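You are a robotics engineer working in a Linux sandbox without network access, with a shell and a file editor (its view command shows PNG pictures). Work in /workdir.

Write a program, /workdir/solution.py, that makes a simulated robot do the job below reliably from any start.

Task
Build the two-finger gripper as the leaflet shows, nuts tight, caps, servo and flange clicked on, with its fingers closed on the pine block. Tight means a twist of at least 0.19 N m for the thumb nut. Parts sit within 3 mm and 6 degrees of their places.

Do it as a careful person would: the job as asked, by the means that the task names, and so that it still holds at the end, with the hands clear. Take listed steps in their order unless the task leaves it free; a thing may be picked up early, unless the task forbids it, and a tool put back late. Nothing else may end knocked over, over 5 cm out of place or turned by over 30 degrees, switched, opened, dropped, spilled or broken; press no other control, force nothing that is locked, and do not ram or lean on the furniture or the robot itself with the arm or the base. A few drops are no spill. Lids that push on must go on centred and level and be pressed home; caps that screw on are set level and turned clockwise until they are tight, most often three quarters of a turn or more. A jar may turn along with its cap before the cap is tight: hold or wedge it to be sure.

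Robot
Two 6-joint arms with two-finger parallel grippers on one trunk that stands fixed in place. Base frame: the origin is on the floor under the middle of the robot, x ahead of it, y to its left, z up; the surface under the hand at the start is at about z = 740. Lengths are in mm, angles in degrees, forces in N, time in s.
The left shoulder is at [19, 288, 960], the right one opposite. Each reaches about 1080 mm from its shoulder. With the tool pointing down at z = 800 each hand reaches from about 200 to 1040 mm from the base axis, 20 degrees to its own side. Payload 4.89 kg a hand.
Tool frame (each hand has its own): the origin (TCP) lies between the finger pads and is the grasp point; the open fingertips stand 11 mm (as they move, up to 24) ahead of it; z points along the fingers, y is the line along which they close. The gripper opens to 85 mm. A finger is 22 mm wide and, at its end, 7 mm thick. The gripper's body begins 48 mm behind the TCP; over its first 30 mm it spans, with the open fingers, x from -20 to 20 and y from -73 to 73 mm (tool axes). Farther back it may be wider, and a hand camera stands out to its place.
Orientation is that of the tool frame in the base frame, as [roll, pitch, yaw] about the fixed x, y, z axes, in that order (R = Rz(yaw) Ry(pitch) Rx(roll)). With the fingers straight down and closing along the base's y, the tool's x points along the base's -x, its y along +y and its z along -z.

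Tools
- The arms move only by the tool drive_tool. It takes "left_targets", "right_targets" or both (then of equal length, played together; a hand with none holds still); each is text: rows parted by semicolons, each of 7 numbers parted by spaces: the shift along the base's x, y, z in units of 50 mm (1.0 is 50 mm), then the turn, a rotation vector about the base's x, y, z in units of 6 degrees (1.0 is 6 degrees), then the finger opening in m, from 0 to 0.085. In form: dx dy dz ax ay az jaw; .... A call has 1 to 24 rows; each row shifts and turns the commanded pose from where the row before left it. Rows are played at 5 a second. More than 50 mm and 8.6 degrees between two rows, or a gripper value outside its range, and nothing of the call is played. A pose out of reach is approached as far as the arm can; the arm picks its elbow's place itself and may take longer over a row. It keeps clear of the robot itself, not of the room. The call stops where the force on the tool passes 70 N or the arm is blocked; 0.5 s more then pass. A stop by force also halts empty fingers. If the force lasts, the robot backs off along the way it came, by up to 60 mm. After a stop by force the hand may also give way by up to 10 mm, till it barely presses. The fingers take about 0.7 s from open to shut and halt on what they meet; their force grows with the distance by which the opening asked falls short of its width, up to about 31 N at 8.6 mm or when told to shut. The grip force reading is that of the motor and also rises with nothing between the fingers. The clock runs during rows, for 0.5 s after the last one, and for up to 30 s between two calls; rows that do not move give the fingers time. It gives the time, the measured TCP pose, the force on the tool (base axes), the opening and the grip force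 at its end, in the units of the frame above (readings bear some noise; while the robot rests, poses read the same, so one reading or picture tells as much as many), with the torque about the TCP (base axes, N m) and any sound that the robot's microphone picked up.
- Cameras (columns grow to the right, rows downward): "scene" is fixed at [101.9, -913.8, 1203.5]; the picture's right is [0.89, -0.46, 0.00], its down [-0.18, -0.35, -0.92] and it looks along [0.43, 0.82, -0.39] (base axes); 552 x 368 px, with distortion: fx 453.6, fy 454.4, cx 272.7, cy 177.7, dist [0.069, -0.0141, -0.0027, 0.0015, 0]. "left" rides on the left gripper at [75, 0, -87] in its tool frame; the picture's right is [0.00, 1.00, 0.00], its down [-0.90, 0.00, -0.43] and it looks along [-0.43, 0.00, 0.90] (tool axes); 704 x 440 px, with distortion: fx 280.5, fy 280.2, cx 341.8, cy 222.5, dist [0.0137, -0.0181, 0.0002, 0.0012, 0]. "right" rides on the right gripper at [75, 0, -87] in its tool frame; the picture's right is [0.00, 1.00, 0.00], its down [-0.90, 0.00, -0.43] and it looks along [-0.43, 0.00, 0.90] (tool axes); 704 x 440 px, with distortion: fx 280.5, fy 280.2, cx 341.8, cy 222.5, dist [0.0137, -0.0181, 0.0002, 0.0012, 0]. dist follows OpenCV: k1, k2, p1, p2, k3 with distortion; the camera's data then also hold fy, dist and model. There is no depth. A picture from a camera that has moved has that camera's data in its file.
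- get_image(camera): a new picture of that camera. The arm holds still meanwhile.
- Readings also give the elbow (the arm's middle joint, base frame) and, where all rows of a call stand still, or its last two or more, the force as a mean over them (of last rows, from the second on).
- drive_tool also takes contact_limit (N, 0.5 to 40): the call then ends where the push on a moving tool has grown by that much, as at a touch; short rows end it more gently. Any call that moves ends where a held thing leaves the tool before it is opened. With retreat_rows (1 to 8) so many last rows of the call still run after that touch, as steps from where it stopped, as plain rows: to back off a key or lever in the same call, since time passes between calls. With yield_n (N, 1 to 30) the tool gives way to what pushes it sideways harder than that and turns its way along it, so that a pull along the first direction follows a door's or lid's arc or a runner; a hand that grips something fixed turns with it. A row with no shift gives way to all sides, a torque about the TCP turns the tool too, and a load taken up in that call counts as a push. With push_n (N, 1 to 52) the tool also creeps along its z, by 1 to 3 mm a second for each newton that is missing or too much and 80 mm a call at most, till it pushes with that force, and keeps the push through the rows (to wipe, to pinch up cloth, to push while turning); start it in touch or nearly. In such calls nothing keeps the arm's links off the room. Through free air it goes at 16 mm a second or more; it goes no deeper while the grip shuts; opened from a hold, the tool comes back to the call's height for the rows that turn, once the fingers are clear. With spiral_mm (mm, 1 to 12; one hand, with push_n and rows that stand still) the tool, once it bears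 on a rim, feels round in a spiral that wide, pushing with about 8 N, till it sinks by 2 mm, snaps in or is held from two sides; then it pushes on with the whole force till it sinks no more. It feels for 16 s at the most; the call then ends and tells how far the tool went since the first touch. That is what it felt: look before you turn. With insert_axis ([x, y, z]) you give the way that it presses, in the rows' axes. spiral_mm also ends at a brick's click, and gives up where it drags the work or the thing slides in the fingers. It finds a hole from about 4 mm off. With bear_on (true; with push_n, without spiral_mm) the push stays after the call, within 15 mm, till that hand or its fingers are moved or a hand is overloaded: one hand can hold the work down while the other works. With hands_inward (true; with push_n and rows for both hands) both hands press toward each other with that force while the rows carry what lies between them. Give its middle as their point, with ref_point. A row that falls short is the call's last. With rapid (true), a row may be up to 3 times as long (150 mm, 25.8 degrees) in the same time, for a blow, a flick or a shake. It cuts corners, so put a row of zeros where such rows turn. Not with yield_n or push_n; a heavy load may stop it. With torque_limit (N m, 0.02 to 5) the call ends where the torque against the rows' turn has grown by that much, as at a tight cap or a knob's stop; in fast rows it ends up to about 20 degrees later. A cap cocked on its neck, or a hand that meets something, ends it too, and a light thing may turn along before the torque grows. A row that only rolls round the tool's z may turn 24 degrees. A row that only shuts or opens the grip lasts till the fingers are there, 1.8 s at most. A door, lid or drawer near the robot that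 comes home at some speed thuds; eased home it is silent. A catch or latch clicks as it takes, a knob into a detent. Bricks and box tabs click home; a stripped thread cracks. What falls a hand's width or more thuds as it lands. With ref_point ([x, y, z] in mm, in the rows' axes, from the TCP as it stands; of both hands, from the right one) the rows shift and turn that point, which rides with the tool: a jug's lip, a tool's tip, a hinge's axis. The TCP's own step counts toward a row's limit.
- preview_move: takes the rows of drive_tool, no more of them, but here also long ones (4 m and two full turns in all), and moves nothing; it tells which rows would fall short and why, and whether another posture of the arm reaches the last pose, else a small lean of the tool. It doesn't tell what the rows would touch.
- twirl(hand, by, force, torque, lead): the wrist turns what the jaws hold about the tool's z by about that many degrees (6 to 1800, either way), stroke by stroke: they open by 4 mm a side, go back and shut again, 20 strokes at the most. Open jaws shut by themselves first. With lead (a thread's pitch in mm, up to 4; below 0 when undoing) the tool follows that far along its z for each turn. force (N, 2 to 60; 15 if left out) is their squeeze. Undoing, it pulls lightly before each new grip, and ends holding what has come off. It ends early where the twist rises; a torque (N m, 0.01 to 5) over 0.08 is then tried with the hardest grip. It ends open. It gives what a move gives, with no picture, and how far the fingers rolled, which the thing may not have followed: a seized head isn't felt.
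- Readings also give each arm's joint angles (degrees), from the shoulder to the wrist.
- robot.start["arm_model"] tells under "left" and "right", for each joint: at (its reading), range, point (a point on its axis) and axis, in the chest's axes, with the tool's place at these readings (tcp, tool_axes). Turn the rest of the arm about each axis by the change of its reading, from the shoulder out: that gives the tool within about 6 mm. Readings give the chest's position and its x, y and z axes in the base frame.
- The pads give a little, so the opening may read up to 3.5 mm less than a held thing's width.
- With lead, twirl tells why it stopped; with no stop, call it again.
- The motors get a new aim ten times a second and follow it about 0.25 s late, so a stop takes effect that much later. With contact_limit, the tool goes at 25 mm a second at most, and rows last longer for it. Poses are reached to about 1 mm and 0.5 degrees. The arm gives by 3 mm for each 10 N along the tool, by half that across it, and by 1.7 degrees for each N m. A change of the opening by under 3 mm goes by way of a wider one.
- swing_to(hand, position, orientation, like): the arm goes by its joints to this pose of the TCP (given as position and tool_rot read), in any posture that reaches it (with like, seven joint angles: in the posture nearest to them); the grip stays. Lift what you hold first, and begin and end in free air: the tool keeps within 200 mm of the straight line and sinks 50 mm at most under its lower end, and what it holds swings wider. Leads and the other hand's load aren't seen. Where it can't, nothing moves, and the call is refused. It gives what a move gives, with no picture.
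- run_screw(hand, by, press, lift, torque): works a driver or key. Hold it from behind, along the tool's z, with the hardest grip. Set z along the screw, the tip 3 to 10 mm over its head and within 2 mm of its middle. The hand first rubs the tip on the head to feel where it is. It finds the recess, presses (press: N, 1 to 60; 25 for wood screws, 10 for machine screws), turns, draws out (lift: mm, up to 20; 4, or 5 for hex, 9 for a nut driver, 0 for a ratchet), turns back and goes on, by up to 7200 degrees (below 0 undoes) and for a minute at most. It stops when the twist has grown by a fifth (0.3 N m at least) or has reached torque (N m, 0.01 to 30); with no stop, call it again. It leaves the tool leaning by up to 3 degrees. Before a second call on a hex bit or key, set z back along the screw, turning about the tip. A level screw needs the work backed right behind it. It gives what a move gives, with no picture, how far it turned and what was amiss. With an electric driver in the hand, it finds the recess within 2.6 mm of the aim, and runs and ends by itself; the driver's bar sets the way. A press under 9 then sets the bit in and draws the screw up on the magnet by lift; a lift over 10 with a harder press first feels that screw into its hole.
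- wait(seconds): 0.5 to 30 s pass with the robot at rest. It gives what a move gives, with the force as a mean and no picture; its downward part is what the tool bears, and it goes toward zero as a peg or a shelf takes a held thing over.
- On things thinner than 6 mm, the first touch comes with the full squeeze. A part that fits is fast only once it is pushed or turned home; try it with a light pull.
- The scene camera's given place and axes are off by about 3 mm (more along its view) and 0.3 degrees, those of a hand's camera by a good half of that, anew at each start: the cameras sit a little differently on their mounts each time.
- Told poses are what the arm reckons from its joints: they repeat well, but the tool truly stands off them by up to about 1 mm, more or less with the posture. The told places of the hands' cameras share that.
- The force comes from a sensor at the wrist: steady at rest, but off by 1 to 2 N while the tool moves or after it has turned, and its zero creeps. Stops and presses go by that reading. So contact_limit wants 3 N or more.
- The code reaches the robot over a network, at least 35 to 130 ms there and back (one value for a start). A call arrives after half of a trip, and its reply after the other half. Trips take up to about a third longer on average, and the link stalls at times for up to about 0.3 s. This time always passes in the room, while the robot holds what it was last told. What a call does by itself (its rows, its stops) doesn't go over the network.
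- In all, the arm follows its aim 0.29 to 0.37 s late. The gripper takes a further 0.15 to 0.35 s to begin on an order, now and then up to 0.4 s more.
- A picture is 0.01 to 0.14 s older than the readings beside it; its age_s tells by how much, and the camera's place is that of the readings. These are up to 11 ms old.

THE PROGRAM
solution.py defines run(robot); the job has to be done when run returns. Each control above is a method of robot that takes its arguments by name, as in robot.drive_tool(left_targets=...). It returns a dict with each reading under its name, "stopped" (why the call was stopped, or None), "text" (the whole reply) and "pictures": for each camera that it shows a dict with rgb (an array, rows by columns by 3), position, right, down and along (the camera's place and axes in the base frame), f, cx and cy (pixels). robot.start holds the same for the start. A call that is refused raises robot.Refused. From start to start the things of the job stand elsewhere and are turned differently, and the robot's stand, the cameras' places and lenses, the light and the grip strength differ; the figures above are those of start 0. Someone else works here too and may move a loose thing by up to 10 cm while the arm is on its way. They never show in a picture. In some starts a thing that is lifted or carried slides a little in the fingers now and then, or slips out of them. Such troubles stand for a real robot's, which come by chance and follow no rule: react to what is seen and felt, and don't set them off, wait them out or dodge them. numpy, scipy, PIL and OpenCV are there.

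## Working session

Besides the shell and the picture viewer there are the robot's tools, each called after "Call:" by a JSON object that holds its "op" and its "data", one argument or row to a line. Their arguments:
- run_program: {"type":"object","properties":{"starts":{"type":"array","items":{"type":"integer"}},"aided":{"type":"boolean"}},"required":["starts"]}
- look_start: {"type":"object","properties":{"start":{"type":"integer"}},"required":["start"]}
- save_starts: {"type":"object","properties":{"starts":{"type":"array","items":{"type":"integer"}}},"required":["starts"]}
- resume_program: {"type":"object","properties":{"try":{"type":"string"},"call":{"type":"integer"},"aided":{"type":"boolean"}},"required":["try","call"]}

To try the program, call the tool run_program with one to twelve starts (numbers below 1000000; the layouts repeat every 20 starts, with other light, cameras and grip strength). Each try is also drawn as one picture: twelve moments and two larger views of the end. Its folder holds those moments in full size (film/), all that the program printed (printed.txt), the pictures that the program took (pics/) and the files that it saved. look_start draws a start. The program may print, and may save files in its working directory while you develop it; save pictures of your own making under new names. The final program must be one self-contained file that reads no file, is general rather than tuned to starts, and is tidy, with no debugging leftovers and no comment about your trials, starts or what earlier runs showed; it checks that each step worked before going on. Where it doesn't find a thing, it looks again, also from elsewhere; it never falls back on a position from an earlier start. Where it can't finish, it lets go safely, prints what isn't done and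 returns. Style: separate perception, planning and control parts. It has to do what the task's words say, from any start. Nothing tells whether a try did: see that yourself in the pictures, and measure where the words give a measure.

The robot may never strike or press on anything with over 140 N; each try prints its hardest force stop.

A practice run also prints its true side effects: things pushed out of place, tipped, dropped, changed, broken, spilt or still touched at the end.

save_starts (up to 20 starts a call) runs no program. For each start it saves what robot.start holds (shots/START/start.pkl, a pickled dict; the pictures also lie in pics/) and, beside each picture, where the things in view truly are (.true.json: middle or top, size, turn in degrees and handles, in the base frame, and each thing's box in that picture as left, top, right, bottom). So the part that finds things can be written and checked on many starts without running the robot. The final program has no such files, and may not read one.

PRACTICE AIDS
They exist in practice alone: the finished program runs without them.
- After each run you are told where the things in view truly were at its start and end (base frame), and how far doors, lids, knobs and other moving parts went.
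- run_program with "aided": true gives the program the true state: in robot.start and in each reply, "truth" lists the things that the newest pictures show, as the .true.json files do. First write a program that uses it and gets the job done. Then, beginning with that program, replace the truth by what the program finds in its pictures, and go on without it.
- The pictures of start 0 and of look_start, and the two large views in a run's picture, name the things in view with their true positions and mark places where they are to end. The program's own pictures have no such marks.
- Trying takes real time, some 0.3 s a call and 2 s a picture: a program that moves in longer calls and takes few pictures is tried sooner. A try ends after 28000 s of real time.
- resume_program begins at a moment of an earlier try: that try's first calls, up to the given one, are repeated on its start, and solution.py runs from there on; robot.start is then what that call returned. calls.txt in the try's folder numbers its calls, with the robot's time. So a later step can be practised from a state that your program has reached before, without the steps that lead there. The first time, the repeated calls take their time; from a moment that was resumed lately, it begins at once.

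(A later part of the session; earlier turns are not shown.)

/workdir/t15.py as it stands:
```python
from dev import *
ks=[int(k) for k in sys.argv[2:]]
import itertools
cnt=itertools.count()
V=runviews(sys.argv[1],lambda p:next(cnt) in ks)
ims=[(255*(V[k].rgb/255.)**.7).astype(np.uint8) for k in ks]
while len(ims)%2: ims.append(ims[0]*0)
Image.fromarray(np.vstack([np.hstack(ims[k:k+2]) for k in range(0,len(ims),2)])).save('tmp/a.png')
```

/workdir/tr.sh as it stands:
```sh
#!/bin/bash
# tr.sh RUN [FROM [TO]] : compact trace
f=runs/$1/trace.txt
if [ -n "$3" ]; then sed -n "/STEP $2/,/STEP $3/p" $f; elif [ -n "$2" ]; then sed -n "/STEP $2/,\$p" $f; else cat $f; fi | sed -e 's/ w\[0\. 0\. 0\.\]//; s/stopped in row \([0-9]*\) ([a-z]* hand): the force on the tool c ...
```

View /workdir/tmp/a.png

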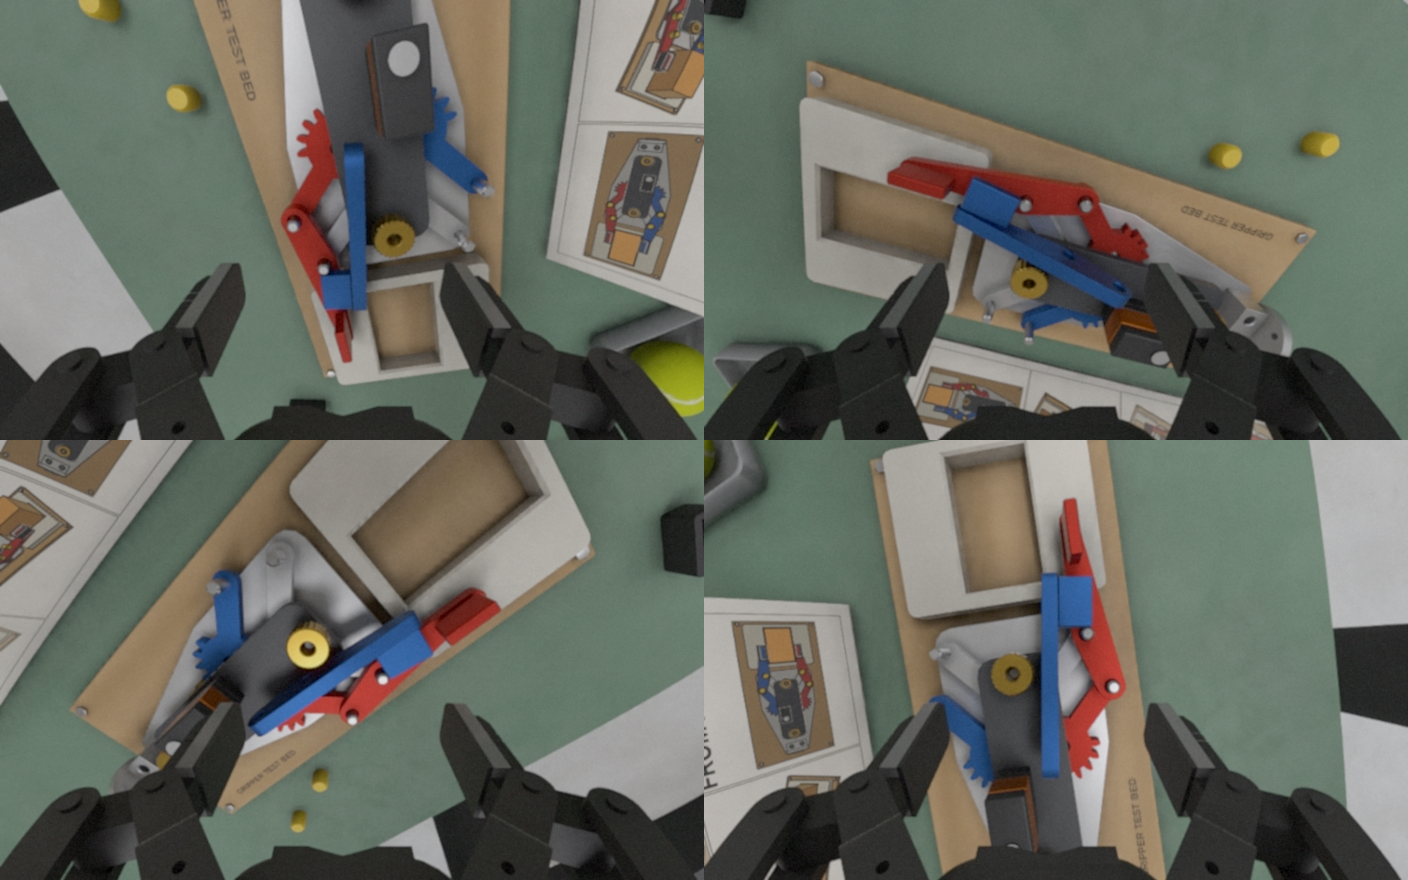

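```bash
cd /workdir; cat src/g_ways.py src/f_lost.py
```

```text
# ======================================================================================
# Planning: reach, room and ways
# ======================================================================================

PATH_SPACING = 12.0


def raised(T, height):
    return pose(z=height) @ T


class Reach:
    """Where one arm can hold its hand."""

    WRIST_TURN, NEAREST, FARTHEST = 166.0, 277.0, 885.0
    WRIST_HEIGHT, WRIST_OFFSET, WRIST_LENGTH = 242.0, 133.8, 100.0

    def __init__(self, base):
        self.base, self.side = np.array(base[:2], float), math.copysign(1, base[1])

    def heading(self, xy):
        """The yaw of an upright hand at which the last joint stands in the middle of its range."""
        dx, dy = np.subtract(xy[:2], self.base)
        aside = math.asin(min(1.0, self.WRIST_OFFSET / math.hypot(dx, dy)))
        return math.degrees(math.atan2(dy, dx) + self.side * aside)

    def wrist(self, H):
        """The wrist's middle, the axis of the arm's bending joints and the axis of the last joint but one."""
        middle = H[:3, 3] + self.WRIST_HEIGHT * H[:3, 2]
        across = pose(yaw=self.heading(middle))[:3, 1]
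        outward = np.cross(across, H[:3, 2])
        return middle, across, outward / np.linalg.norm(outward)

    def wrist_turn(self, H):
        outward = self.wrist(H)[2]
        return -math.degrees(math.atan2(outward @ H[:3, 1], outward @ H[:3, 0]))

    def wrist_clear(self, H, points, level):
        """Whether the wrist's joints keep off the table and these points."""
        middle, across, outward = self.wrist(H)
        back = middle - self.WRIST_LENGTH * outward
        joints = (middle, back, back + self.side * self.WRIST_OFFSET * across)
        return all(p[2] > level + 85 and np.linalg.norm(points - p, axis=1).min() > 80 for p in joints)

    def radius(self, H):
        return float(np.linalg.norm(H[:2, 3] + self.WRIST_HEIGHT * H[:2, 2] - self.base))

    def lowest(self, H):
        """How low the hand can go here before the arm meets the robot's body."""
        inside = self.NEAREST - self.radius(H)
        return 790 + 2 * inside if inside > 0 else -math.inf

    def allows(self, H):
        return self.radius(H) < self.FARTHEST and H[2, 3] > self.lowest(H) and abs(self.wrist_turn(H)) < self.WRIST_TURN

    def stretch(self, H):
        """A cost for reaching far out or into the other arm's half."""
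        return max(0, self.radius(H) - 560) / 25 + max(0, -self.side * H[1, 3] - 150) / 10


def nearby(points, xy, distance=190.0):
    return points[np.linalg.norm(points[:, :2] - xy[:2], axis=1) < distance]


def box_gaps(H, boxes, points):
    """For each point and box of the hand: the gap sideways, and the point's height over the box's underside."""
    q = carry(inverse(H), points)
    q = q[q[:, 2] > boxes[:, 4].min() - 15][:, None]
    dx = np.maximum(boxes[:, 0] - q[..., 0], q[..., 0] - boxes[:, 1]).clip(0)
    dy = np.maximum(boxes[:, 2] - q[..., 1], q[..., 1] - boxes[:, 3]).clip(0)
    return np.hypot(dx, dy), q[..., 2] - boxes[:, 4]


def room(H, boxes, points):
    """The least gap sideways that the hand keeps as it comes along its fingers to a pose."""
    gap, over = box_gaps(H, boxes, points)
    return float(gap[over > -0.7].min(initial=50))


def crowding(gap):
    return 0.5 * max(0.0, 6 - gap) ** 2 + (60 if gap < 1 else 0) + (200 if gap <= 0 else 0)


def box_corners(boxes):
    return np.stack([boxes[:, list(corner)] for corner in itertools.product((0, 1), (2, 3), (4, 5))], 1)


def lowest_corner(H, boxes):
    reach_down = np.minimum(boxes[:, ::2] * H[2, :3], boxes[:, 1::2] * H[2, :3])
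    return float(H[2, 3] + reach_down.sum(1).min())


def lowest_point(T, kind):
    return float(carry(T, kind.model.corners)[:, 2].min())


def clear_height(H, boxes, points, margin=12.0):
    """The lowest height of the TCP here at which the hand is well clear of the points."""
    level = pose(*H[:2, 3], 0, yaw_of(H))
    corners = carry(inverse(raised(level, H[2, 3])) @ H, box_corners(boxes))
    upright = np.stack([corners.min(1), corners.max(1)], 2).reshape(-1, 6)
    gap, over = box_gaps(level, upright, nearby(points, H[:2, 3], np.abs(upright[:, :4]).max() + 40))
    return margin + float(over[gap < margin].max(initial=0))


def backed_off(H, boxes, points):
    """The nearest pose back along the fingers at which the hand is above the points round it."""
    for distance in range(20, 160, 10):
        back = H @ pose(z=distance)
        if clear_height(back, boxes, points, 6) < back[2, 3]:
            break
    return back


def with_load(boxes, kind, held, sag):
    corners = carry(held, kind.model.corners)
    return np.vstack([boxes, np.column_stack([corners.min(0) - sag * UP, corners.max(0)]).ravel()])


def path_over(scene, reach, points, line, start, goal, boxes, cruise):
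    """Poses along a line on the table, each as low as the things round it allow, and what the path costs."""
    guesses = [reach.heading(reach.wrist(H)[0]) + reach.wrist_turn(H) for H in (start, goal)]
    yaws = [guess + wrap(yaw_of(H) - guess) for guess, H in zip(guesses, (start, goal))]
    leans = [turn_of(pose(yaw=-yaw) @ H) for yaw, H in zip(yaws, (start, goal))]
    run = np.append(0, np.cumsum(np.linalg.norm(np.diff(line, axis=0), axis=1) + 1e-3))
    turn = abs(yaws[1] - yaws[0]) + np.linalg.norm(leans[1] - leans[0])
    shares = np.linspace(0, 1, 2 + int(max(run[-1] / PATH_SPACING, turn / 4)))
    path = [pose(np.interp(s * run[-1], run, line[:, 0]), np.interp(s * run[-1], run, line[:, 1]), 0,
                 yaws[0] + s * (yaws[1] - yaws[0])) @ twist(turn=leans[0] + s * (leans[1] - leans[0])) for s in shares]
    on_table = np.array([scene.level - lowest_corner(H, boxes) for H in path])
    heights = on_table + np.clip(0.8 * run[-1] * np.minimum(shares, 1 - shares), 12, cruise)
    heights = np.maximum(heights, [max(clear_height(H, boxes, points), reach.lowest(H)) for H in path])
    cost = (2 + np.clip(heights - on_table - cruise, 0, None) / 12).sum()
    cost += 50 * sum(scene.table_margin(H[:2, 3]) < 40 or reach.radius(H) > reach.FARTHEST for H in path[1:-1])
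    apart = np.abs(np.arange(len(path))[:, None] - np.arange(len(path)))
    heights = (heights - PATH_SPACING * np.clip(apart - 2, 0, None)).max(1)
    for end, H in ((0, start), (-1, goal)):
        heights = np.maximum(heights, H[2, 3] - 1.5 * PATH_SPACING * apart[end])
    return cost, [raised(H, height) for H, height in zip(path, heights)]


def way(scene, reach, start, goal, boxes, cruise):
    """Poses from above the start to above the goal, clear of all things and cruise mm over the table."""
    a, b = start[:2, 3], goal[:2, 3]
    aside = np.array([a[1] - b[1], b[0] - a[0]]) / max(np.linalg.norm(b - a), 1)
    lines = [np.array([a, b])]
    if np.linalg.norm(b - a) > 120:
        lines += [np.array([a, a + share * (b - a) + offset * aside, b])
                  for share in (0.3, 0.6, 0.95) for offset in (-130, -65, 65, 130)]
    points, options = scene.obstacles(), []
    for line in lines:
        options.append(path_over(scene, reach, points, line, start, goal, boxes, cruise))
        if options[0][0] < 2.3 * len(options[0][1]):
            break
    return min(options, key=lambda option: option[0])[1]
# ======================================================================================
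# Perception: a part that has fallen and may lie any way, on the table or on other things
# ======================================================================================

class Sketch:
    """A few of a model's edge samples, the sharp ones rather than the flat, and points of its body."""

    def __init__(self, model, random, count=170):
        sharp = np.clip(1.5 * np.linalg.norm(model.n1 - model.n2, axis=1), 0.25, 1)
        sharp[(model.n1 == model.n2).all(1)] = 1
        chance = np.cumsum(sharp * model.as_outline)
        index = np.searchsorted(chance, (np.arange(count) + random.random(count)) * chance[-1] / count)
        self.points, self.tangents, self.n1, self.n2 = (np.float32(rows[index]) for rows in (
            model.points, model.tangents, model.n1, model.n2))
        self.as_outline = np.float32(1 / sharp[index])
        self.as_crease = np.float32(self.as_outline * model.as_crease[index] / model.as_outline[index])
        cloud = random.uniform(model.low, model.high, (3000, 3))
        self.body = np.float32(cloud[model.holds(cloud)][:32])
        self.levers = np.sqrt(self.body.var(0).sum() - self.body.var(0))


class Traces:
    """What a picture shows that the known things don't explain: a model's paints, and edges."""

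    def __init__(self, view, table, things, model):
        self.view = view
        labels = np.float32(np.where(table, 0, MIRROR))
        for k, (other, T) in enumerate(things):
            stencil = other.draw(np.zeros(labels.shape, np.uint8), lambda points, T=T: view.project(carry(T, points)))
            labels[stencil > 0] = 16.0 * k + stencil[stencil > 0]
        plain = cv2.morphologyEx(labels, cv2.MORPH_GRADIENT, np.ones((4, 4))) == 0
        colours = np.dstack(log_colours(cv2.GaussianBlur(view.rgb.astype(np.float32), (0, 0), 0.8))) * (1, 1, 0.3)
        for label in np.unique(labels):
            colours[labels == label] -= np.median(colours[labels == label], 0)
        strange = ramp(np.linalg.norm(colours, axis=2), 0.08, 0.25) * np.where(plain & (labels % 16 != MIRROR), 1, 0.2)
        paint = np.max([view.paints[paint] for paint in model.paints], 0) * (0.4 + 0.6 * strange) - 0.5
        gx, gy = (cv2.Sobel(view.tones, cv2.CV_32F, *order, scale=1 / 8) for order in ((1, 0), (0, 1)))
        energy = (gx * gx + gy * gy).sum(2)
        ridge = (energy / (cv2.dilate(energy, np.ones((3, 3))) + 1e-6)) ** 2 * np.where(plain, 1, 0.3) / (energy + 0.12)
        layers = [paint, ridge * (gy * gy - gx * gx).sum(2), -2 * ridge * (gx * gy).sum(2)]
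        self.layers = self.sharp = np.float32(np.dstack(layers) * view.free[..., None])

    def blur(self, width):
        """Spreads the traces over about that many pixels, each edge keeping its height."""
        self.layers = cv2.GaussianBlur(self.sharp, (0, 0), width) * np.float32((1, 1.5 * width, 1.5 * width))

    def _at(self, q):
        uv = np.float32(self.view.pixels(q))
        return cv2.remap(self.layers, uv[..., 0], uv[..., 1], cv2.INTER_LINEAR)

    def score(self, sketch, poses, with_edges):
        """How well the traces go with the sketched model at each of many poses."""
        T = np.float32(inverse(self.view.place) @ poses)
        turn, shift = T[:, :3, :3].transpose(0, 2, 1), T[:, None, :3, 3]
        score = self._at(sketch.body @ turn + shift)[..., 0].mean(1)
        if with_edges:
            eye = -(shift @ T[:, :3, :3])[:, 0]
            a, b = (eye @ normal.T > (normal * sketch.points).sum(1) for normal in (sketch.n1, sketch.n2))
            weight = np.where(a != b, sketch.as_outline, sketch.as_crease * a)
            q, t = sketch.points @ turn + shift, sketch.tangents @ turn
            dx, dy = (t[..., k] - q[..., k] / np.maximum(q[..., 2], 1) * t[..., 2] for k in (0, 1))
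            length, found = np.hypot(dx, dy) + 1e-3, self._at(q)
            met = ((dx * dx - dy * dy) * found[..., 1] + 2 * dx * dy * found[..., 2]) / length
            score += (weight * met).sum(1) / ((weight * length).sum(1) + 1e-3)
        return score


class Hunt:
    """Searches a patch of the scene for a part in any pose: many poses are tried, the best bettered."""

    RADIUS, CELL, HALF = 150.0, 2.0, 130
    FAIR, SURE = 0.42, 0.6

    def __init__(self, scene, views, kind, site):
        self.level, self.views, self.kind, self.site = scene.level, views, kind, np.array(site[:2], float)
        self.random = np.random.default_rng(0)
        self.beside = scene.standing_near(site, self.RADIUS + kind.model.radius + 60)
        self.sketch = Sketch(kind.model, self.random)
        self.traces = [Traces(view, scene.table_in(view), self.beside, kind.model) for view in views]
        self.heights = np.zeros((2 * self.HALF, 2 * self.HALF), np.uint8)
        for model, T in self.beside:
            for solid in model.solids if model is not LEAFLET else ():
                rings = [carry(T, solid.at_height(ring, solid.z1)) for ring in (solid.outline, *solid.holes)]
                layer = np.zeros_like(self.heights)
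                for k, ring in enumerate(rings):
                    fill(layer, self._cells(ring), 0 if k else max(0.0, ring[:, 2].max() - self.level))
                self.heights = np.maximum(self.heights, layer)

    def _cells(self, points):
        return (points[..., :2] - self.site) / self.CELL + self.HALF

    def _resting_turns(self, count=2000):
        """Turns in which the part might have come to rest: upright, on a face of its hull, or leaning."""
        faces = ConvexHull(self.kind.model.corners - self.sketch.body.mean(0)).equations
        rays = self.random.normal(size=(count, 3))
        down = faces[(rays @ faces[:, :3].T / -faces[:, 3]).argmax(1), :3]
        down[:count // 3] = -UP
        down += self.random.normal(0, 0.2, down.shape) * (self.random.random((count, 1)) < 0.4)
        return Rotation.from_euler("zy", np.column_stack([-np.arctan2(down[:, 1], down[:, 0]),
                                                          np.arctan2(np.hypot(down[:, 0], down[:, 1]), -down[:, 2])]))

    def _scattered(self, resting):
        """These turns at any yaw and any place of the patch, set down on what stands there."""
        count = len(resting)
        turns = Rotation.from_euler("z", self.random.uniform(0, 2 * math.pi, (count, 1))) * resting
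        poses = np.tile(np.eye(4), (count, 1, 1))
        poses[:, :3, :3] = turns.as_matrix()
        poses[:, :2, 3] = self.site + self.random.uniform(-self.RADIUS, self.RADIUS, (count, 2))
        poses[:, :3, 3] -= turns.apply(self.kind.model.middle)
        feet = self.sketch.points[::6] @ poses[:, :3, :3].transpose(0, 2, 1) + poses[:, None, :3, 3]
        at = np.clip(np.round(self._cells(feet)).astype(int), 0, 2 * self.HALF - 1)
        poses[:, 2, 3] += (self.level + self.heights[at[..., 1], at[..., 0]] - feet[..., 2]).max(1)
        return poses

    def _shaken(self, poses, size, copies):
        """Copies of each pose, all but the first shifted and turned a little."""
        shape, middle = (len(poses), copies, 6), self.kind.model.middle
        change = self.random.normal(0, size, shape) * (self.random.random(shape) < 0.5)
        change[:, 0] = 0
        turns = Rotation.from_rotvec(0.7 * change[..., 3:].reshape(-1, 3) / self.sketch.levers)
        nudges = np.tile(np.eye(4), (len(turns), 1, 1))
        nudges[:, :3, :3] = turns.as_matrix()
        nudges[:, :3, 3] = change[..., :3].reshape(-1, 3) + middle - turns.apply(middle)
        return poses.repeat(copies, 0) @ nudges

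    def _blur(self, width):
        for traces in self.traces:
            traces.blur(width)

    def _scores(self, poses, with_edges=True):
        scores = [np.mean([traces.score(self.sketch, batch, with_edges) for traces in self.traces], 0)
                  for batch in np.array_split(poses, 1 + len(poses) // 500)]
        sunk = self.level - 3 - (poses[:, 2, :3] @ self.sketch.points.T).min(1) - poses[:, 2, 3]
        return np.concatenate(scores) - 0.02 * sunk.clip(0)

    def _best_apart(self, poses, scores, count, cell):
        """The best poses, of which no two are nearly alike."""
        poses = poses[np.argsort(-scores)]
        marks = [poses[:, :3] @ np.append(self.kind.model.middle, 1), 12 * poses[:, :3, 2]]
        if self.kind.period == 360:
            marks.append(12 * poses[:, :3, 0])
        first = np.unique(np.round(np.hstack(marks) / cell), axis=0, return_index=True)[1]
        return poses[np.sort(first)[:count]]

    def _candidates(self):
        self._blur(3)
        resting = Rotation.concatenate([self._resting_turns() for _ in range(5)])
        batches = (self._scattered(resting) for _ in range(50))
        poses = np.vstack([batch[np.argsort(-self._scores(batch, False))[:600]] for batch in batches])
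        scores = self._scores(poses)
        for count, size in zip(np.geomspace(2000, 50, 26).astype(int), np.geomspace(4, 0.6, 26)):
            self._blur(1 + 0.6 * size)
            copies = 4 + 2500 // count
            poses = self._shaken(self._best_apart(poses, scores, count, 3), size, copies)
            scores = self._scores(poses).reshape(-1, copies)
            poses, scores = poses[scores.argmax(1) + copies * np.arange(len(scores))], scores.max(1)
        return self._best_apart(poses, scores, 8, 6)

    def best(self):
        """A grade, and the part in its likeliest pose."""
        model = self.kind.model
        fits = [fit_pose(self.views, model, T, (2, 2, 2, 5, 5, 5), (3, 2, 1.5), self.beside, T @ twist(model.middle))
                for T in self._candidates()]
        poses, supports = (np.array(column) for column in zip(*fits))
        grades = (self._scores(poses) + supports) / 2 - (0.5 - supports).clip(0)
        alike = [poses[grades.argmax()] @ twist(model.middle, turn) @ twist(-model.middle) for turn in self.kind.flips]
        return grades.max(), Thing(self.kind, min(alike, key=tilt_of))
```

```bash
cd /workdir; export OMP_NUM_THREADS=1; python t15.py 019_start8 113 114 115 116; W=200 ./tr.sh 019_start8 | sed -n '/STEP rear thumb/,/TROUBLE 464/p' | grep -vE "^ bed|LOOK|settled" | cut -c1-150 | grep -E "DROP|TROUBLE|hunt|pick|held|rest|j1[0-9]\.[0-9] ->" | head -40
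```

```text
 pick left [493.78 294.19 748.22] yaw -60 tilt 0 cost 2.2 gap 6 pinch [0. 0. 4.] -60 
 pick left [492.91 294.77 748.22] yaw -60 tilt 0 cost 0.6 gap 6 pinch [0. 0. 4.] -60 
 287 t615.1 l n3 d[0. 0. 0.] j13.7 -> [492.4 294.1 769. ] y-59.8 F [-0.9, -0.1, -0.5] o 24.8 31.8 
 held [ 0.32 0.06 0.03 -0.01 -0.17 0. ] 0.83
DROP rear thumb nut [-105.52 -1.53 64.57]
 290 t619.4 l n9 d[ 95.5 -129.58 18.97] w[-0.05 0.09 30.12] j13.7 -> [587.5 164.2 801.8] y-29.9 F [0.8, 1.8, -1.3] o 24.8 31.5 
 294 t625.5 l n4 d[0. 0. 0.] j13.7 -> [590.9 117.9 829.7] y-22.0 F [1.3, 0.6, -1.0] o 14.0 0.1 
TROUBLE 294 the thumb nut has slipped
 295 t626.6 l n2 d[-0.02 -0.01 20. ] j13.7 -> [590.6 118. 849.8] y-22.0 F [1.1, 0.9, -1.0] o 14.0 0.1 
 296 t627.5 l n1 d[ 0. 0. 19.68] j13.7 -> [590.7 118.1 869.9] y-22.1 F [1.5, 1.0, -0.7] o 14.0 0.0 
 hunt thumb nut site [587.53 189.21] -> [591.13 136.24 758.07] bed [-146.24 -4.05 18.85] tilt 2 low 9.6 grade 0.47
 hunt thumb nut site [591.13 136.24] -> [565.1 185.28 744.96] bed [-195.28 -30.07 5.74] tilt 10 low -4.4 grade 0.84
 pick left [565.1 185.28 744.96] yaw -7 tilt 0 cost 27.5 gap 6 pinch [-0.56 1.12 4.61] -64 RELAY
 pick left [563.94 185.52 744.96] yaw -7 tilt 0 cost 25.2 gap 6 pinch [-0.56 1.12 4.61] -64 RELAY
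 326 t728.0 l n3 d[0. 0. 0.] j13.7 -> [562.2 184.4 765.7] y-7.2 F [-0.5, 0.2, 0.4] o 26.0 31.9 
 held [-0.5 0.05 -0.06 -0. -0.05 0. ] 0.46
 rest (array([570. , 240. , 739.22]), 0)
 329 t734.0 l n6 d[ 7.57 53.36 -12.68] w[ 0.9 10.23 3.87] j13.7 -> [569.9 238.3 782.9] y-3.4 F [0.4, -0.1, -0.9] o 26.0 32.2 
 331 t737.0 l n1 d[-2.7 -0.86 0.02] j13.7 -> [567. 237. 767.9] y-3.4 F [0.2, 0.0, -0.2] o 26.0 31.6 
TROUBLE 333 the thumb nut was put down
 hunt thumb nut site [564.65 237.76] -> [565.26 237.81 743.54] bed [-247.82 -29.89 4.32] tilt 4 low -5.2 grade 0.79
 pick left [565.26 237.81 743.54] yaw -117 tilt 0 cost 27.4 gap 6 pinch [0.19 0.13 8.51] 35 RELAY
 pick left [565.48 237.42 743.54] yaw -117 tilt 0 cost 27.2 gap 6 pinch [0.19 0.13 8.51] 35 RELAY
 349 t780.7 l n3 d[0. 0. 0.] j13.7 -> [565.4 236.2 768.1] y-116.7 F [0.2, 0.1, -0.2] o 24.0 31.7 
 held [ 0.16 0.03 0.02 0. -0.1 0. ] 0.60
 rest (array([570. , 240. , 739.22]), 0)
 352 t785.6 l n4 d[ 5.44 4.73 -11.73] w[-3.86 1.78 0.97] j13.7 -> [570.3 241.2 786.6] y-115.6 F [-0.5, -0.3, -0.2] o 24.0 31.6 
TROUBLE 355 the thumb nut was put down
 hunt thumb nut site [570.36 240.21] -> [571.25 241.77 743.33] bed [-251.78 -23.9 4.12] tilt 3 low -5.2 grade 0.78
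 pick left [571.25 241.77 743.33] yaw -127 tilt 0 cost 27.3 gap 6 pinch [ 0.09 -0.1 8.5 ] -47 RELAY
 pick left [571.08 241.76 743.33] yaw -127 tilt 0 cost 27.2 gap 6 pinch [ 0.09 -0.1 8.5 ] -47 RELAY
 370 t828.7 l n3 d[0. 0. 0.] j13.7 -> [570.1 241. 767.3] y-126.8 F [0.0, 0.6, 0.0] o 25.2 31.5 
 held [ 0.75 0.09 0. -0. 0.37 -0. ] 0.60
 rest (array([570. , 240. , 739.22]), 0)
 373 t834.0 l n5 d[ -0.78 0.06 -11.7 ] w[-2.13 1.59 -9.74] j13.7 -> [569.2 241.3 785.7] y-136.8 F [-0.3, -0.4, -0.3] o 25.2 31.8 
 375 t836.8 l n1 d[-1.41 0.77 -0.33] j13.7 -> [568. 241.5 769.5] y-136.8 F [-0.1, 0.5, -0.2] o 25.2 31.8 
TROUBLE 377 the thumb nut was put down
 hunt thumb nut site [567.57 240.96] -> [567.76 241.95 743.44] bed [-251.96 -27.4 4.22] tilt 6 low -5.5 grade 0.79
 pick left [567.76 241.95 743.44] yaw -125 tilt 0 cost 27.3 gap 6 pinch [0.26 0.15 8.52] 29 RELAY
 pick left [567.41 241.57 743.44] yaw -125 tilt 0 cost 27.2 gap 6 pinch [0.26 0.15 8.52] 29 RELAY
```

View /workdir/tmp/a.png

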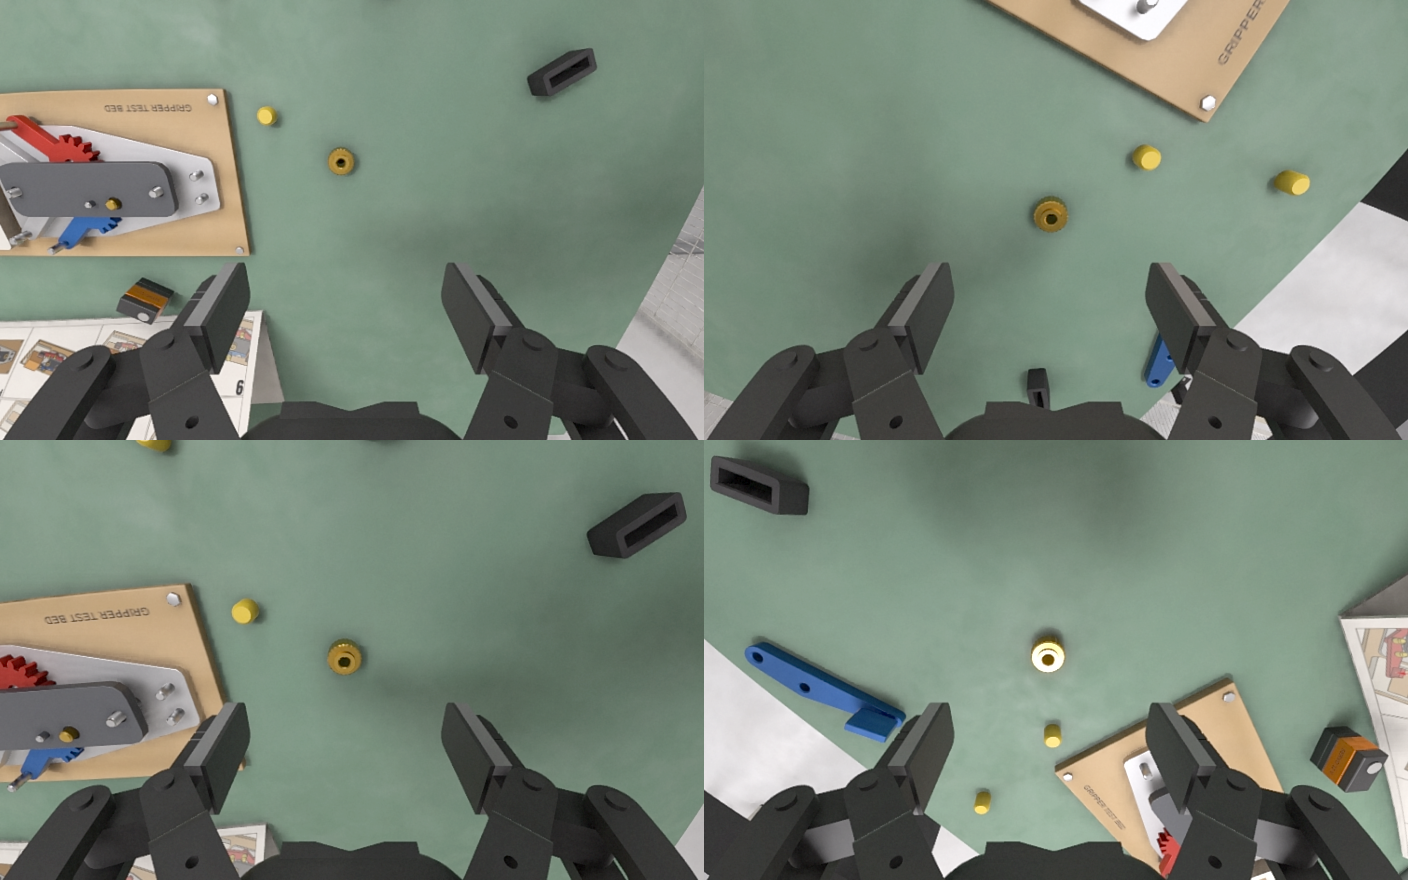

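```bash
cd /workdir; grep -n "70 N\|passed\|blocked" runs/019_start4/trace.txt | cut -c1-330 | head; for n in 4 5 6; do echo == $n; W=150 ./tr.sh 019_start$n | grep -E "DROP|TROUBLE|hunt|swing|followed" | grep -v LOOK | sed -e 's/site \[[^]]*\] -> \[[^]]*\]//' | cut -c1-110 | head -$((n==4?32:62)); done
```

```text
935:   649 t1911.1 r  n16 d[ -6.74 -14.64 -80.  ] w[  0.     0.   102.56] j85.0  -> [ 595.8 -447.7  772.2] y38.1 F [-3.0, 1.3, 3.6] M [-0.07, -0.26, -0.16] o 85.6 1.3 STOP stops so far: 1, the hardest at 70 N | stopped in row 8 (right hand): the force on the tool passed its limit at 70 N (the readings are from after the stop); t
936:   650 t1914.2 r  n12 d[ -5.37 -12.2   86.72] w[-0.1  -0.57 64.46] j85.0  -> [ 590.9 -459.7  858.2] y102.5 F [-0.8, 0.9, -1.1] M [-0.15, -0.19, -0.15] o 85.1 0.1  stops so far: 1, the hardest at 70 N
938:   652 t1918.7 r  n18 d[-17.57  19.14   0.  ] w[   0.    0. -120.] j85.0  -> [ 572.7 -440.   858.1] y-17.3 F [-2.9, 3.3, -1.8] M [-0.52, -0.53, -0.28] o 85.1 0.0  stops so far: 1, the hardest at 70 N
940:   654 t1923.4 r  n19 d[25.36  5.65  0.  ] w[   0.    0. -120.] j85.0  -> [ 597.5 -433.5  858.7] y-137.3 F [-5.8, 4.9, -2.2] M [-0.74, -1.01, -0.39] o 85.1 0.0  stops so far: 1, the hardest at 70 N
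943:   656 t1942.5 r  n21 d[-188.21  265.11  160.  ] w[  0.     0.   137.44] j85.0  -> [ 408.6 -169.5 1018.6] y0.0 F [-2.5, 1.8, -1.8] M [-0.3, -0.47, -0.26] o 85.1 0.1  stops so far: 1, the hardest at 70 N
945:   658 t1946.5 r  n15 d[   0. -350.   -0.] w[0. 0. 0.] j85.0  -> [ 408.1 -519.3 1018.5] y-0.0 F [-2.9, 2.8, -1.9] M [-0.42, -0.51, -0.25] o 85.1 0.1  stops so far: 1, the hardest at 70 N
947:   660 t1950.2 r  n14 d[265.   0.  -0.] w[0. 0. 0.] j85.0  -> [ 673.  -519.4 1018. ] y-0.0 F [-3.0, 2.7, -1.8] M [-0.43, -0.54, -0.27] o 85.1 0.1  stops so far: 1, the hardest at 70 N
949:   662 t1953.8 r  n13 d[-215.   -99.9   20. ] w[  0.     0.   -43.97] j85.0  -> [ 458.3 -619.4 1038.5] y-44.0 F [-4.3, 4.1, -1.6] M [-0.61, -0.77, -0.33] o 85.1 0.2  stops so far: 1, the hardest at 70 N
950:   663 t1958.7 l  n19 d[ 215.  -450.1  -20. ] w[  0.     0.   -43.97] j85.0  -> [ 673.6  168.6 1018.9] y-0.0 F [-0.3, -0.8, 0.5] M [0.16, -0.03, -0.03] o 85.1 0.1  stops so far: 1, the hardest at 70 N
952:   665 t1962.4 l  n14 d[-265.    0.   -0.] w[0. 0. 0.] j85.0  -> [ 408.8  168.7 1018.8] y-0.0 F [-0.6, -0.7, 0.6] M [0.15, -0.07, -0.03] o 85.1 0.1  stops so far: 1, the hardest at 70 N
== 4
 followed [ 0.19 0.02 -0.05 -0. 0.22 -0.07] 0.64
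 followed [ 0.17 0.02 -0.23 0.04 -0.69 -0.11] 0.70
 followed [ 0.53 0.03 -0.14 0.01 -0.51 0.09] 0.58
 followed [ 0.1 -0.25 -0.06 0.01 -0.19 -0.08] 0.58
DROP drive pinion [-37.1 12. 58.95]
TROUBLE 132 the drive pinion has slipped
 hunt drive pinion  bed [-35.15 -23.16 39.68] tilt 37 low 19.4 grade 0.32
 hunt drive pinion  bed [-39.06 -27.8 33.87] tilt 23 low 15.7 grade 0.56
 hunt drive pinion  bed [-39.06 -27.8 33.7 ] tilt 24 low 15.3 grade 0.69
TROUBLE 184 the drive pinion was put down
 hunt drive pinion  bed [ 5.1 -173.99 13.59] tilt 1 low 0.7 grade 0.77
 swing red gear link 1 -42.2 -> -41.6
 swing red plain link 1 -42.1 -> -42.1
 swing blue gear link 1 41.9 -> 41.7
 swing blue plain link 1 41.8 -> 41.5
 followed [-0.02 -0.11 -0.02 0.01 0.14 -0.25] 0.61
DROP gear cover [-40.78 -20.99 64.77]
TROUBLE 236 the gear cover has slipped
 hunt gear cover  bed [-89.75 -48.74 25.11] tilt 8 low 7.8 grade 0.43
 hunt gear cover  bed [-85.12 -59.46 25.59] tilt 8 low 9.1 grade 0.57
 hunt gear cover  bed [-83.68 -50.5 25.52] tilt 8 low 9.4 grade 0.77
TROUBLE 280 the gear cover was put down
 hunt gear cover  bed [-293.15 32.06 7.46] tilt 0 low -0.0 grade 0.76
 swing red gear link 1 -41.6 -> -41.7
 swing red plain link 1 -42.1 -> -42.2
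 swing blue gear link 1 41.8 -> 41.9
 swing blue plain link 1 41.5 -> 41.5
 followed [-0.01 0.01 -0.59 -0. -0.33 -0.04] 0.74
DROP rear thumb nut [-47.88 -48. 56.33]
TROUBLE 332 the thumb nut has slipped
 hunt thumb nut  bed [ -1.03 -128.82 12.67] tilt 92 low -0.4 grade 0.81
 swing red gear link 1 -41.7 -> -41.7
== 5
 followed [ 0.15 -0.16 -0.05 -0.01 0.36 0.07] 0.61
DROP blue gear link [13.55 36.29 60.55]
TROUBLE 77 the blue gear link has slipped
 hunt blue gear link  bed [-169.52 77.98 21.66] tilt 9 low 0.5 grade 0.79
TROUBLE 101 the blue gear link was put down
 hunt blue gear link  bed [-260.17 88.29 14.68] tilt 0 low 0.2 grade 0.85
 swing red gear link 1 -42.2 -> -42.2
 followed [ 0.1 -0.05 -0.22 0.02 -0.41 0.11] 0.79
 followed [ 0.04 -0.02 -0.7 0.01 1.18 0.11] 0.59
 followed [ 0.21 -0.03 -0.06 0. -0.14 0.01] 0.49
DROP drive pinion [-37.1 12. 68.22]
TROUBLE 188 the drive pinion has slipped
 hunt drive pinion  bed [-54.08 1.91 13.33] tilt 1 low 0.3 grade 0.25
 hunt drive pinion  bed [-59.4 -5.75 28.1 ] tilt 1 low 15.2 grade 0.61
 hunt drive pinion  bed [-59.43 -5.95 28.98] tilt 1 low 16.0 grade 0.75
TROUBLE 246 the drive pinion was put down
 hunt drive pinion  bed [-229.85 -5.94 12.9 ] tilt 1 low -0.0 grade 0.79
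 swing red gear link 1 -42.4 -> -42.1
 swing red plain link 1 -43.5 -> -43.5
 swing blue gear link 1 42.7 -> 42.4
 swing blue plain link 1 42.6 -> 42.3
 swing red gear link 1 -42.1 -> -42.1
 swing red plain link 1 -43.5 -> -41.3
 swing blue gear link 1 42.4 -> 42.4
 swing blue plain link 1 42.3 -> 42.3
 followed [ 0.21 -0.07 -0.06 -0.02 0.04 -0.34] 0.71
DROP gear cover [-45.09 13.83 64.25]
TROUBLE 306 the gear cover has slipped
 hunt gear cover  bed [-107.76 46.79 24.03] tilt 7 low 6.6 grade 0.60
TROUBLE 329 the gear cover was put down
 hunt gear cover  bed [-293.37 55.35 7.45] tilt 0 low -0.1 grade 0.78
 swing red gear link 1 -42.1 -> -42.1
 swing red plain link 1 -41.3 -> -41.4
 swing blue gear link 1 43.1 -> 42.5
 swing blue plain link 1 42.3 -> 42.4
 followed [-0.07 0.01 -0.08 -0.01 -0.21 -0.05] 0.79
TROUBLE 375 the thumb nut has slipped
 hunt thumb nut  bed [ 16.89 -146.97 8.58] tilt 1 low -0.6 grade 0.92
 swing red gear link 1 -42.1 -> -41.9
 swing red plain link 1 -41.4 -> -41.4
 swing blue gear link 1 42.5 -> 42.5
 swing blue plain link 1 42.4 -> 42.4
 followed [-0.43 0.09 -0.04 -0. -0.09 0. ] 0.72
DROP front thumb nut [ 63.09 -22.52 65.88]
TROUBLE 427 the thumb nut has slipped
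 hunt thumb nut  bed [ 66.5 -127.22 12.7 ] tilt 95 low -0.8 grade 0.79
 swing red gear link 1 -41.9 -> -41.9
 swing red plain link 1 -41.4 -> -41.4
 swing blue gear link 1 42.5 -> 42.4
 swing blue plain link 1 42.4 -> 42.3
TROUBLE 453 the thumb nut was put down
 hunt thumb nut  bed [ 69.93 -154.71 8.95] tilt 3 low -0.4 grade 0.94
 followed [ 0.02 0.02 0.13 -0. -0.31 -0. ] 0.65
DROP flange [-98.27 -1.07 91.44]
TROUBLE 498 the flange has slipped
 hunt flange  bed [-65. -46.74 36. ] tilt 68 low 9.7 grade 0.57
 hunt flange  bed [-98.59 -50.55 27.62] tilt 91 low 10.6 grade 0.67
TROUBLE 532 the flange was put down
 hunt flange  bed [-200.13 -13.15 16.14] tilt 89 low 0.3 grade 0.54
 swing red gear link 1 -41.9 -> -41.8
 swing red plain link 1 -41.4 -> -41.4
 swing blue gear link 1 42.4 -> 42.5
== 6
DROP red gear link [ 13.56 -36.21 60.55]
TROUBLE 61 the red gear link has slipped
 hunt red gear link  bed [ 33.86 -62.42 30.32] tilt 0 low 15.8 grade 0.76
TROUBLE 83 the red gear link was put down
 hunt red gear link  bed [368.94 -0.07 14.42] tilt 1 low -0.1 grade 0.50
 followed [ 0.26 -0.08 -0.05 0. 0.14 0.01] 0.75
 followed [ 0.02 0.01 -0.14 0.01 -0.06 -0.05] 0.81
DROP red plain link [ 32.52 -83.68 71.08]
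TROUBLE 146 the plain link has slipped
 hunt plain link  bed [ 1.29 -103.67 14.86] tilt 1 low 0.5 grade 0.80
 swing red gear link 1 -41.5 -> -41.8
 swing blue gear link 1 41.5 -> 41.4
 followed [ 0.05 0.02 -0.06 0.01 0.18 -0.11] 0.74
TROUBLE 192 the plain link was put down
 hunt plain link  bed [320.64 4.72 14.92] tilt 0 low 0.6 grade 0.84
DROP blue plain link [155.65 18.89 53.15]
TROUBLE 214 the plain link has shifted in the jaws
TROUBLE 218 the plain link was put down
 hunt plain link  bed [323.6 6.52 14.91] tilt 1 low 0.5 grade 0.82
 swing red gear link 1 -41.8 -> -41.7
 swing red plain link 1 -41.8 -> -41.7
 swing blue gear link 1 41.4 -> 41.4
 followed [ 0.16 -0.08 -0.04 -0.01 0.06 -0.06] 0.68
 followed [ 0.14 0.01 -0.05 -0. -0.11 0.08] 0.78
 followed [ 0.14 0.04 -0.05 -0.05 0.03 0.06] 0.82
DROP rear thumb nut [-30.83 -79.27 44.4 ]
TROUBLE 311 the thumb nut has slipped
 hunt thumb nut  bed [ 14.97 -125.33 11.4 ] tilt 100 low -2.8 grade 0.27
 hunt thumb nut  bed [ 17.08 -131.25 12.46] tilt 43 low 0.7 grade 0.86
 swing red gear link 1 -41.7 -> -41.7
 swing red plain link 1 -41.7 -> -41.8
 swing blue gear link 1 41.5 -> 41.3
 swing blue plain link 1 41.0 -> 40.9
TROUBLE 349 the thumb nut was put down
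 hunt thumb nut  bed [ 200.16 -175.12 8.52] tilt 2 low -0.8 grade 0.92
 followed [-0.03 -0.03 -0.02 0. -0.04 -0. ] 0.76
 followed [-0. 0.13 -0.01 -0.01 -0.62 0. ] 0.80
 followed [-0.15 0.05 0.08 -0.01 0.07 0.02] 0.55
 followed [-0.01 -0.01 -0.2 0. 4.05 -0.01] 0.63
 followed [-0.37 0.01 -0.08 0. -1.01 0.04] 0.87
DROP blue finger [-102.36 83.35 63.17]
TROUBLE 479 the blue finger has slipped
 hunt blue finger  bed [-147.72 110.21 16.19] tilt 0 low 0.0 grade 1.01
 swing red gear link 3 -41.5 -> -40.9
 swing blue gear link 1 41.3 -> 41.1
 swing blue plain link 1 40.9 -> 40.9
 followed [-0.13 -0.12 -0.15 -0.02 -0.72 -0.19] 0.87
DROP rear red cap [ 41.62 -59.92 72.55]
TROUBLE 532 the pivot cap has slipped
 hunt pivot cap  bed [ -2.12 -185.57 9.09] tilt 93 low 0.7 grade 1.06
 hunt pivot cap  bed [ -2.05 -185.29 8.84] tilt 89 low 0.7 grade 1.02
 swing red gear link 3 -40.9 -> -40.9
 swing blue gear link 3 41.0 -> 40.4
TROUBLE 567 the pivot cap was put down
 hunt pivot cap  bed [ 135.38 -144.5 8.12] tilt 1 low 0.3 grade 1.01
 followed [-0.04 0. -0.13 0. 0.88 -0. ] 0.77
 followed [-0.04 0.03 0. 0. 0.88 0. ] 0.79
 followed [-0.1 0.05 -0.03 -0. 0.09 0. ] 0.77
 followed [ 0.01 0.03 -0.43 -0. 0.66 -0. ] 0.78
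 followed [ 0.14 -0. -0.06 -0.01 1.29 -0.01] 0.72
 followed [ 0.01 -0.05 0.02 -0.02 -0.16 0.05] 0.73
DROP blue pad [ 90.08 -48.97 84.62]
```

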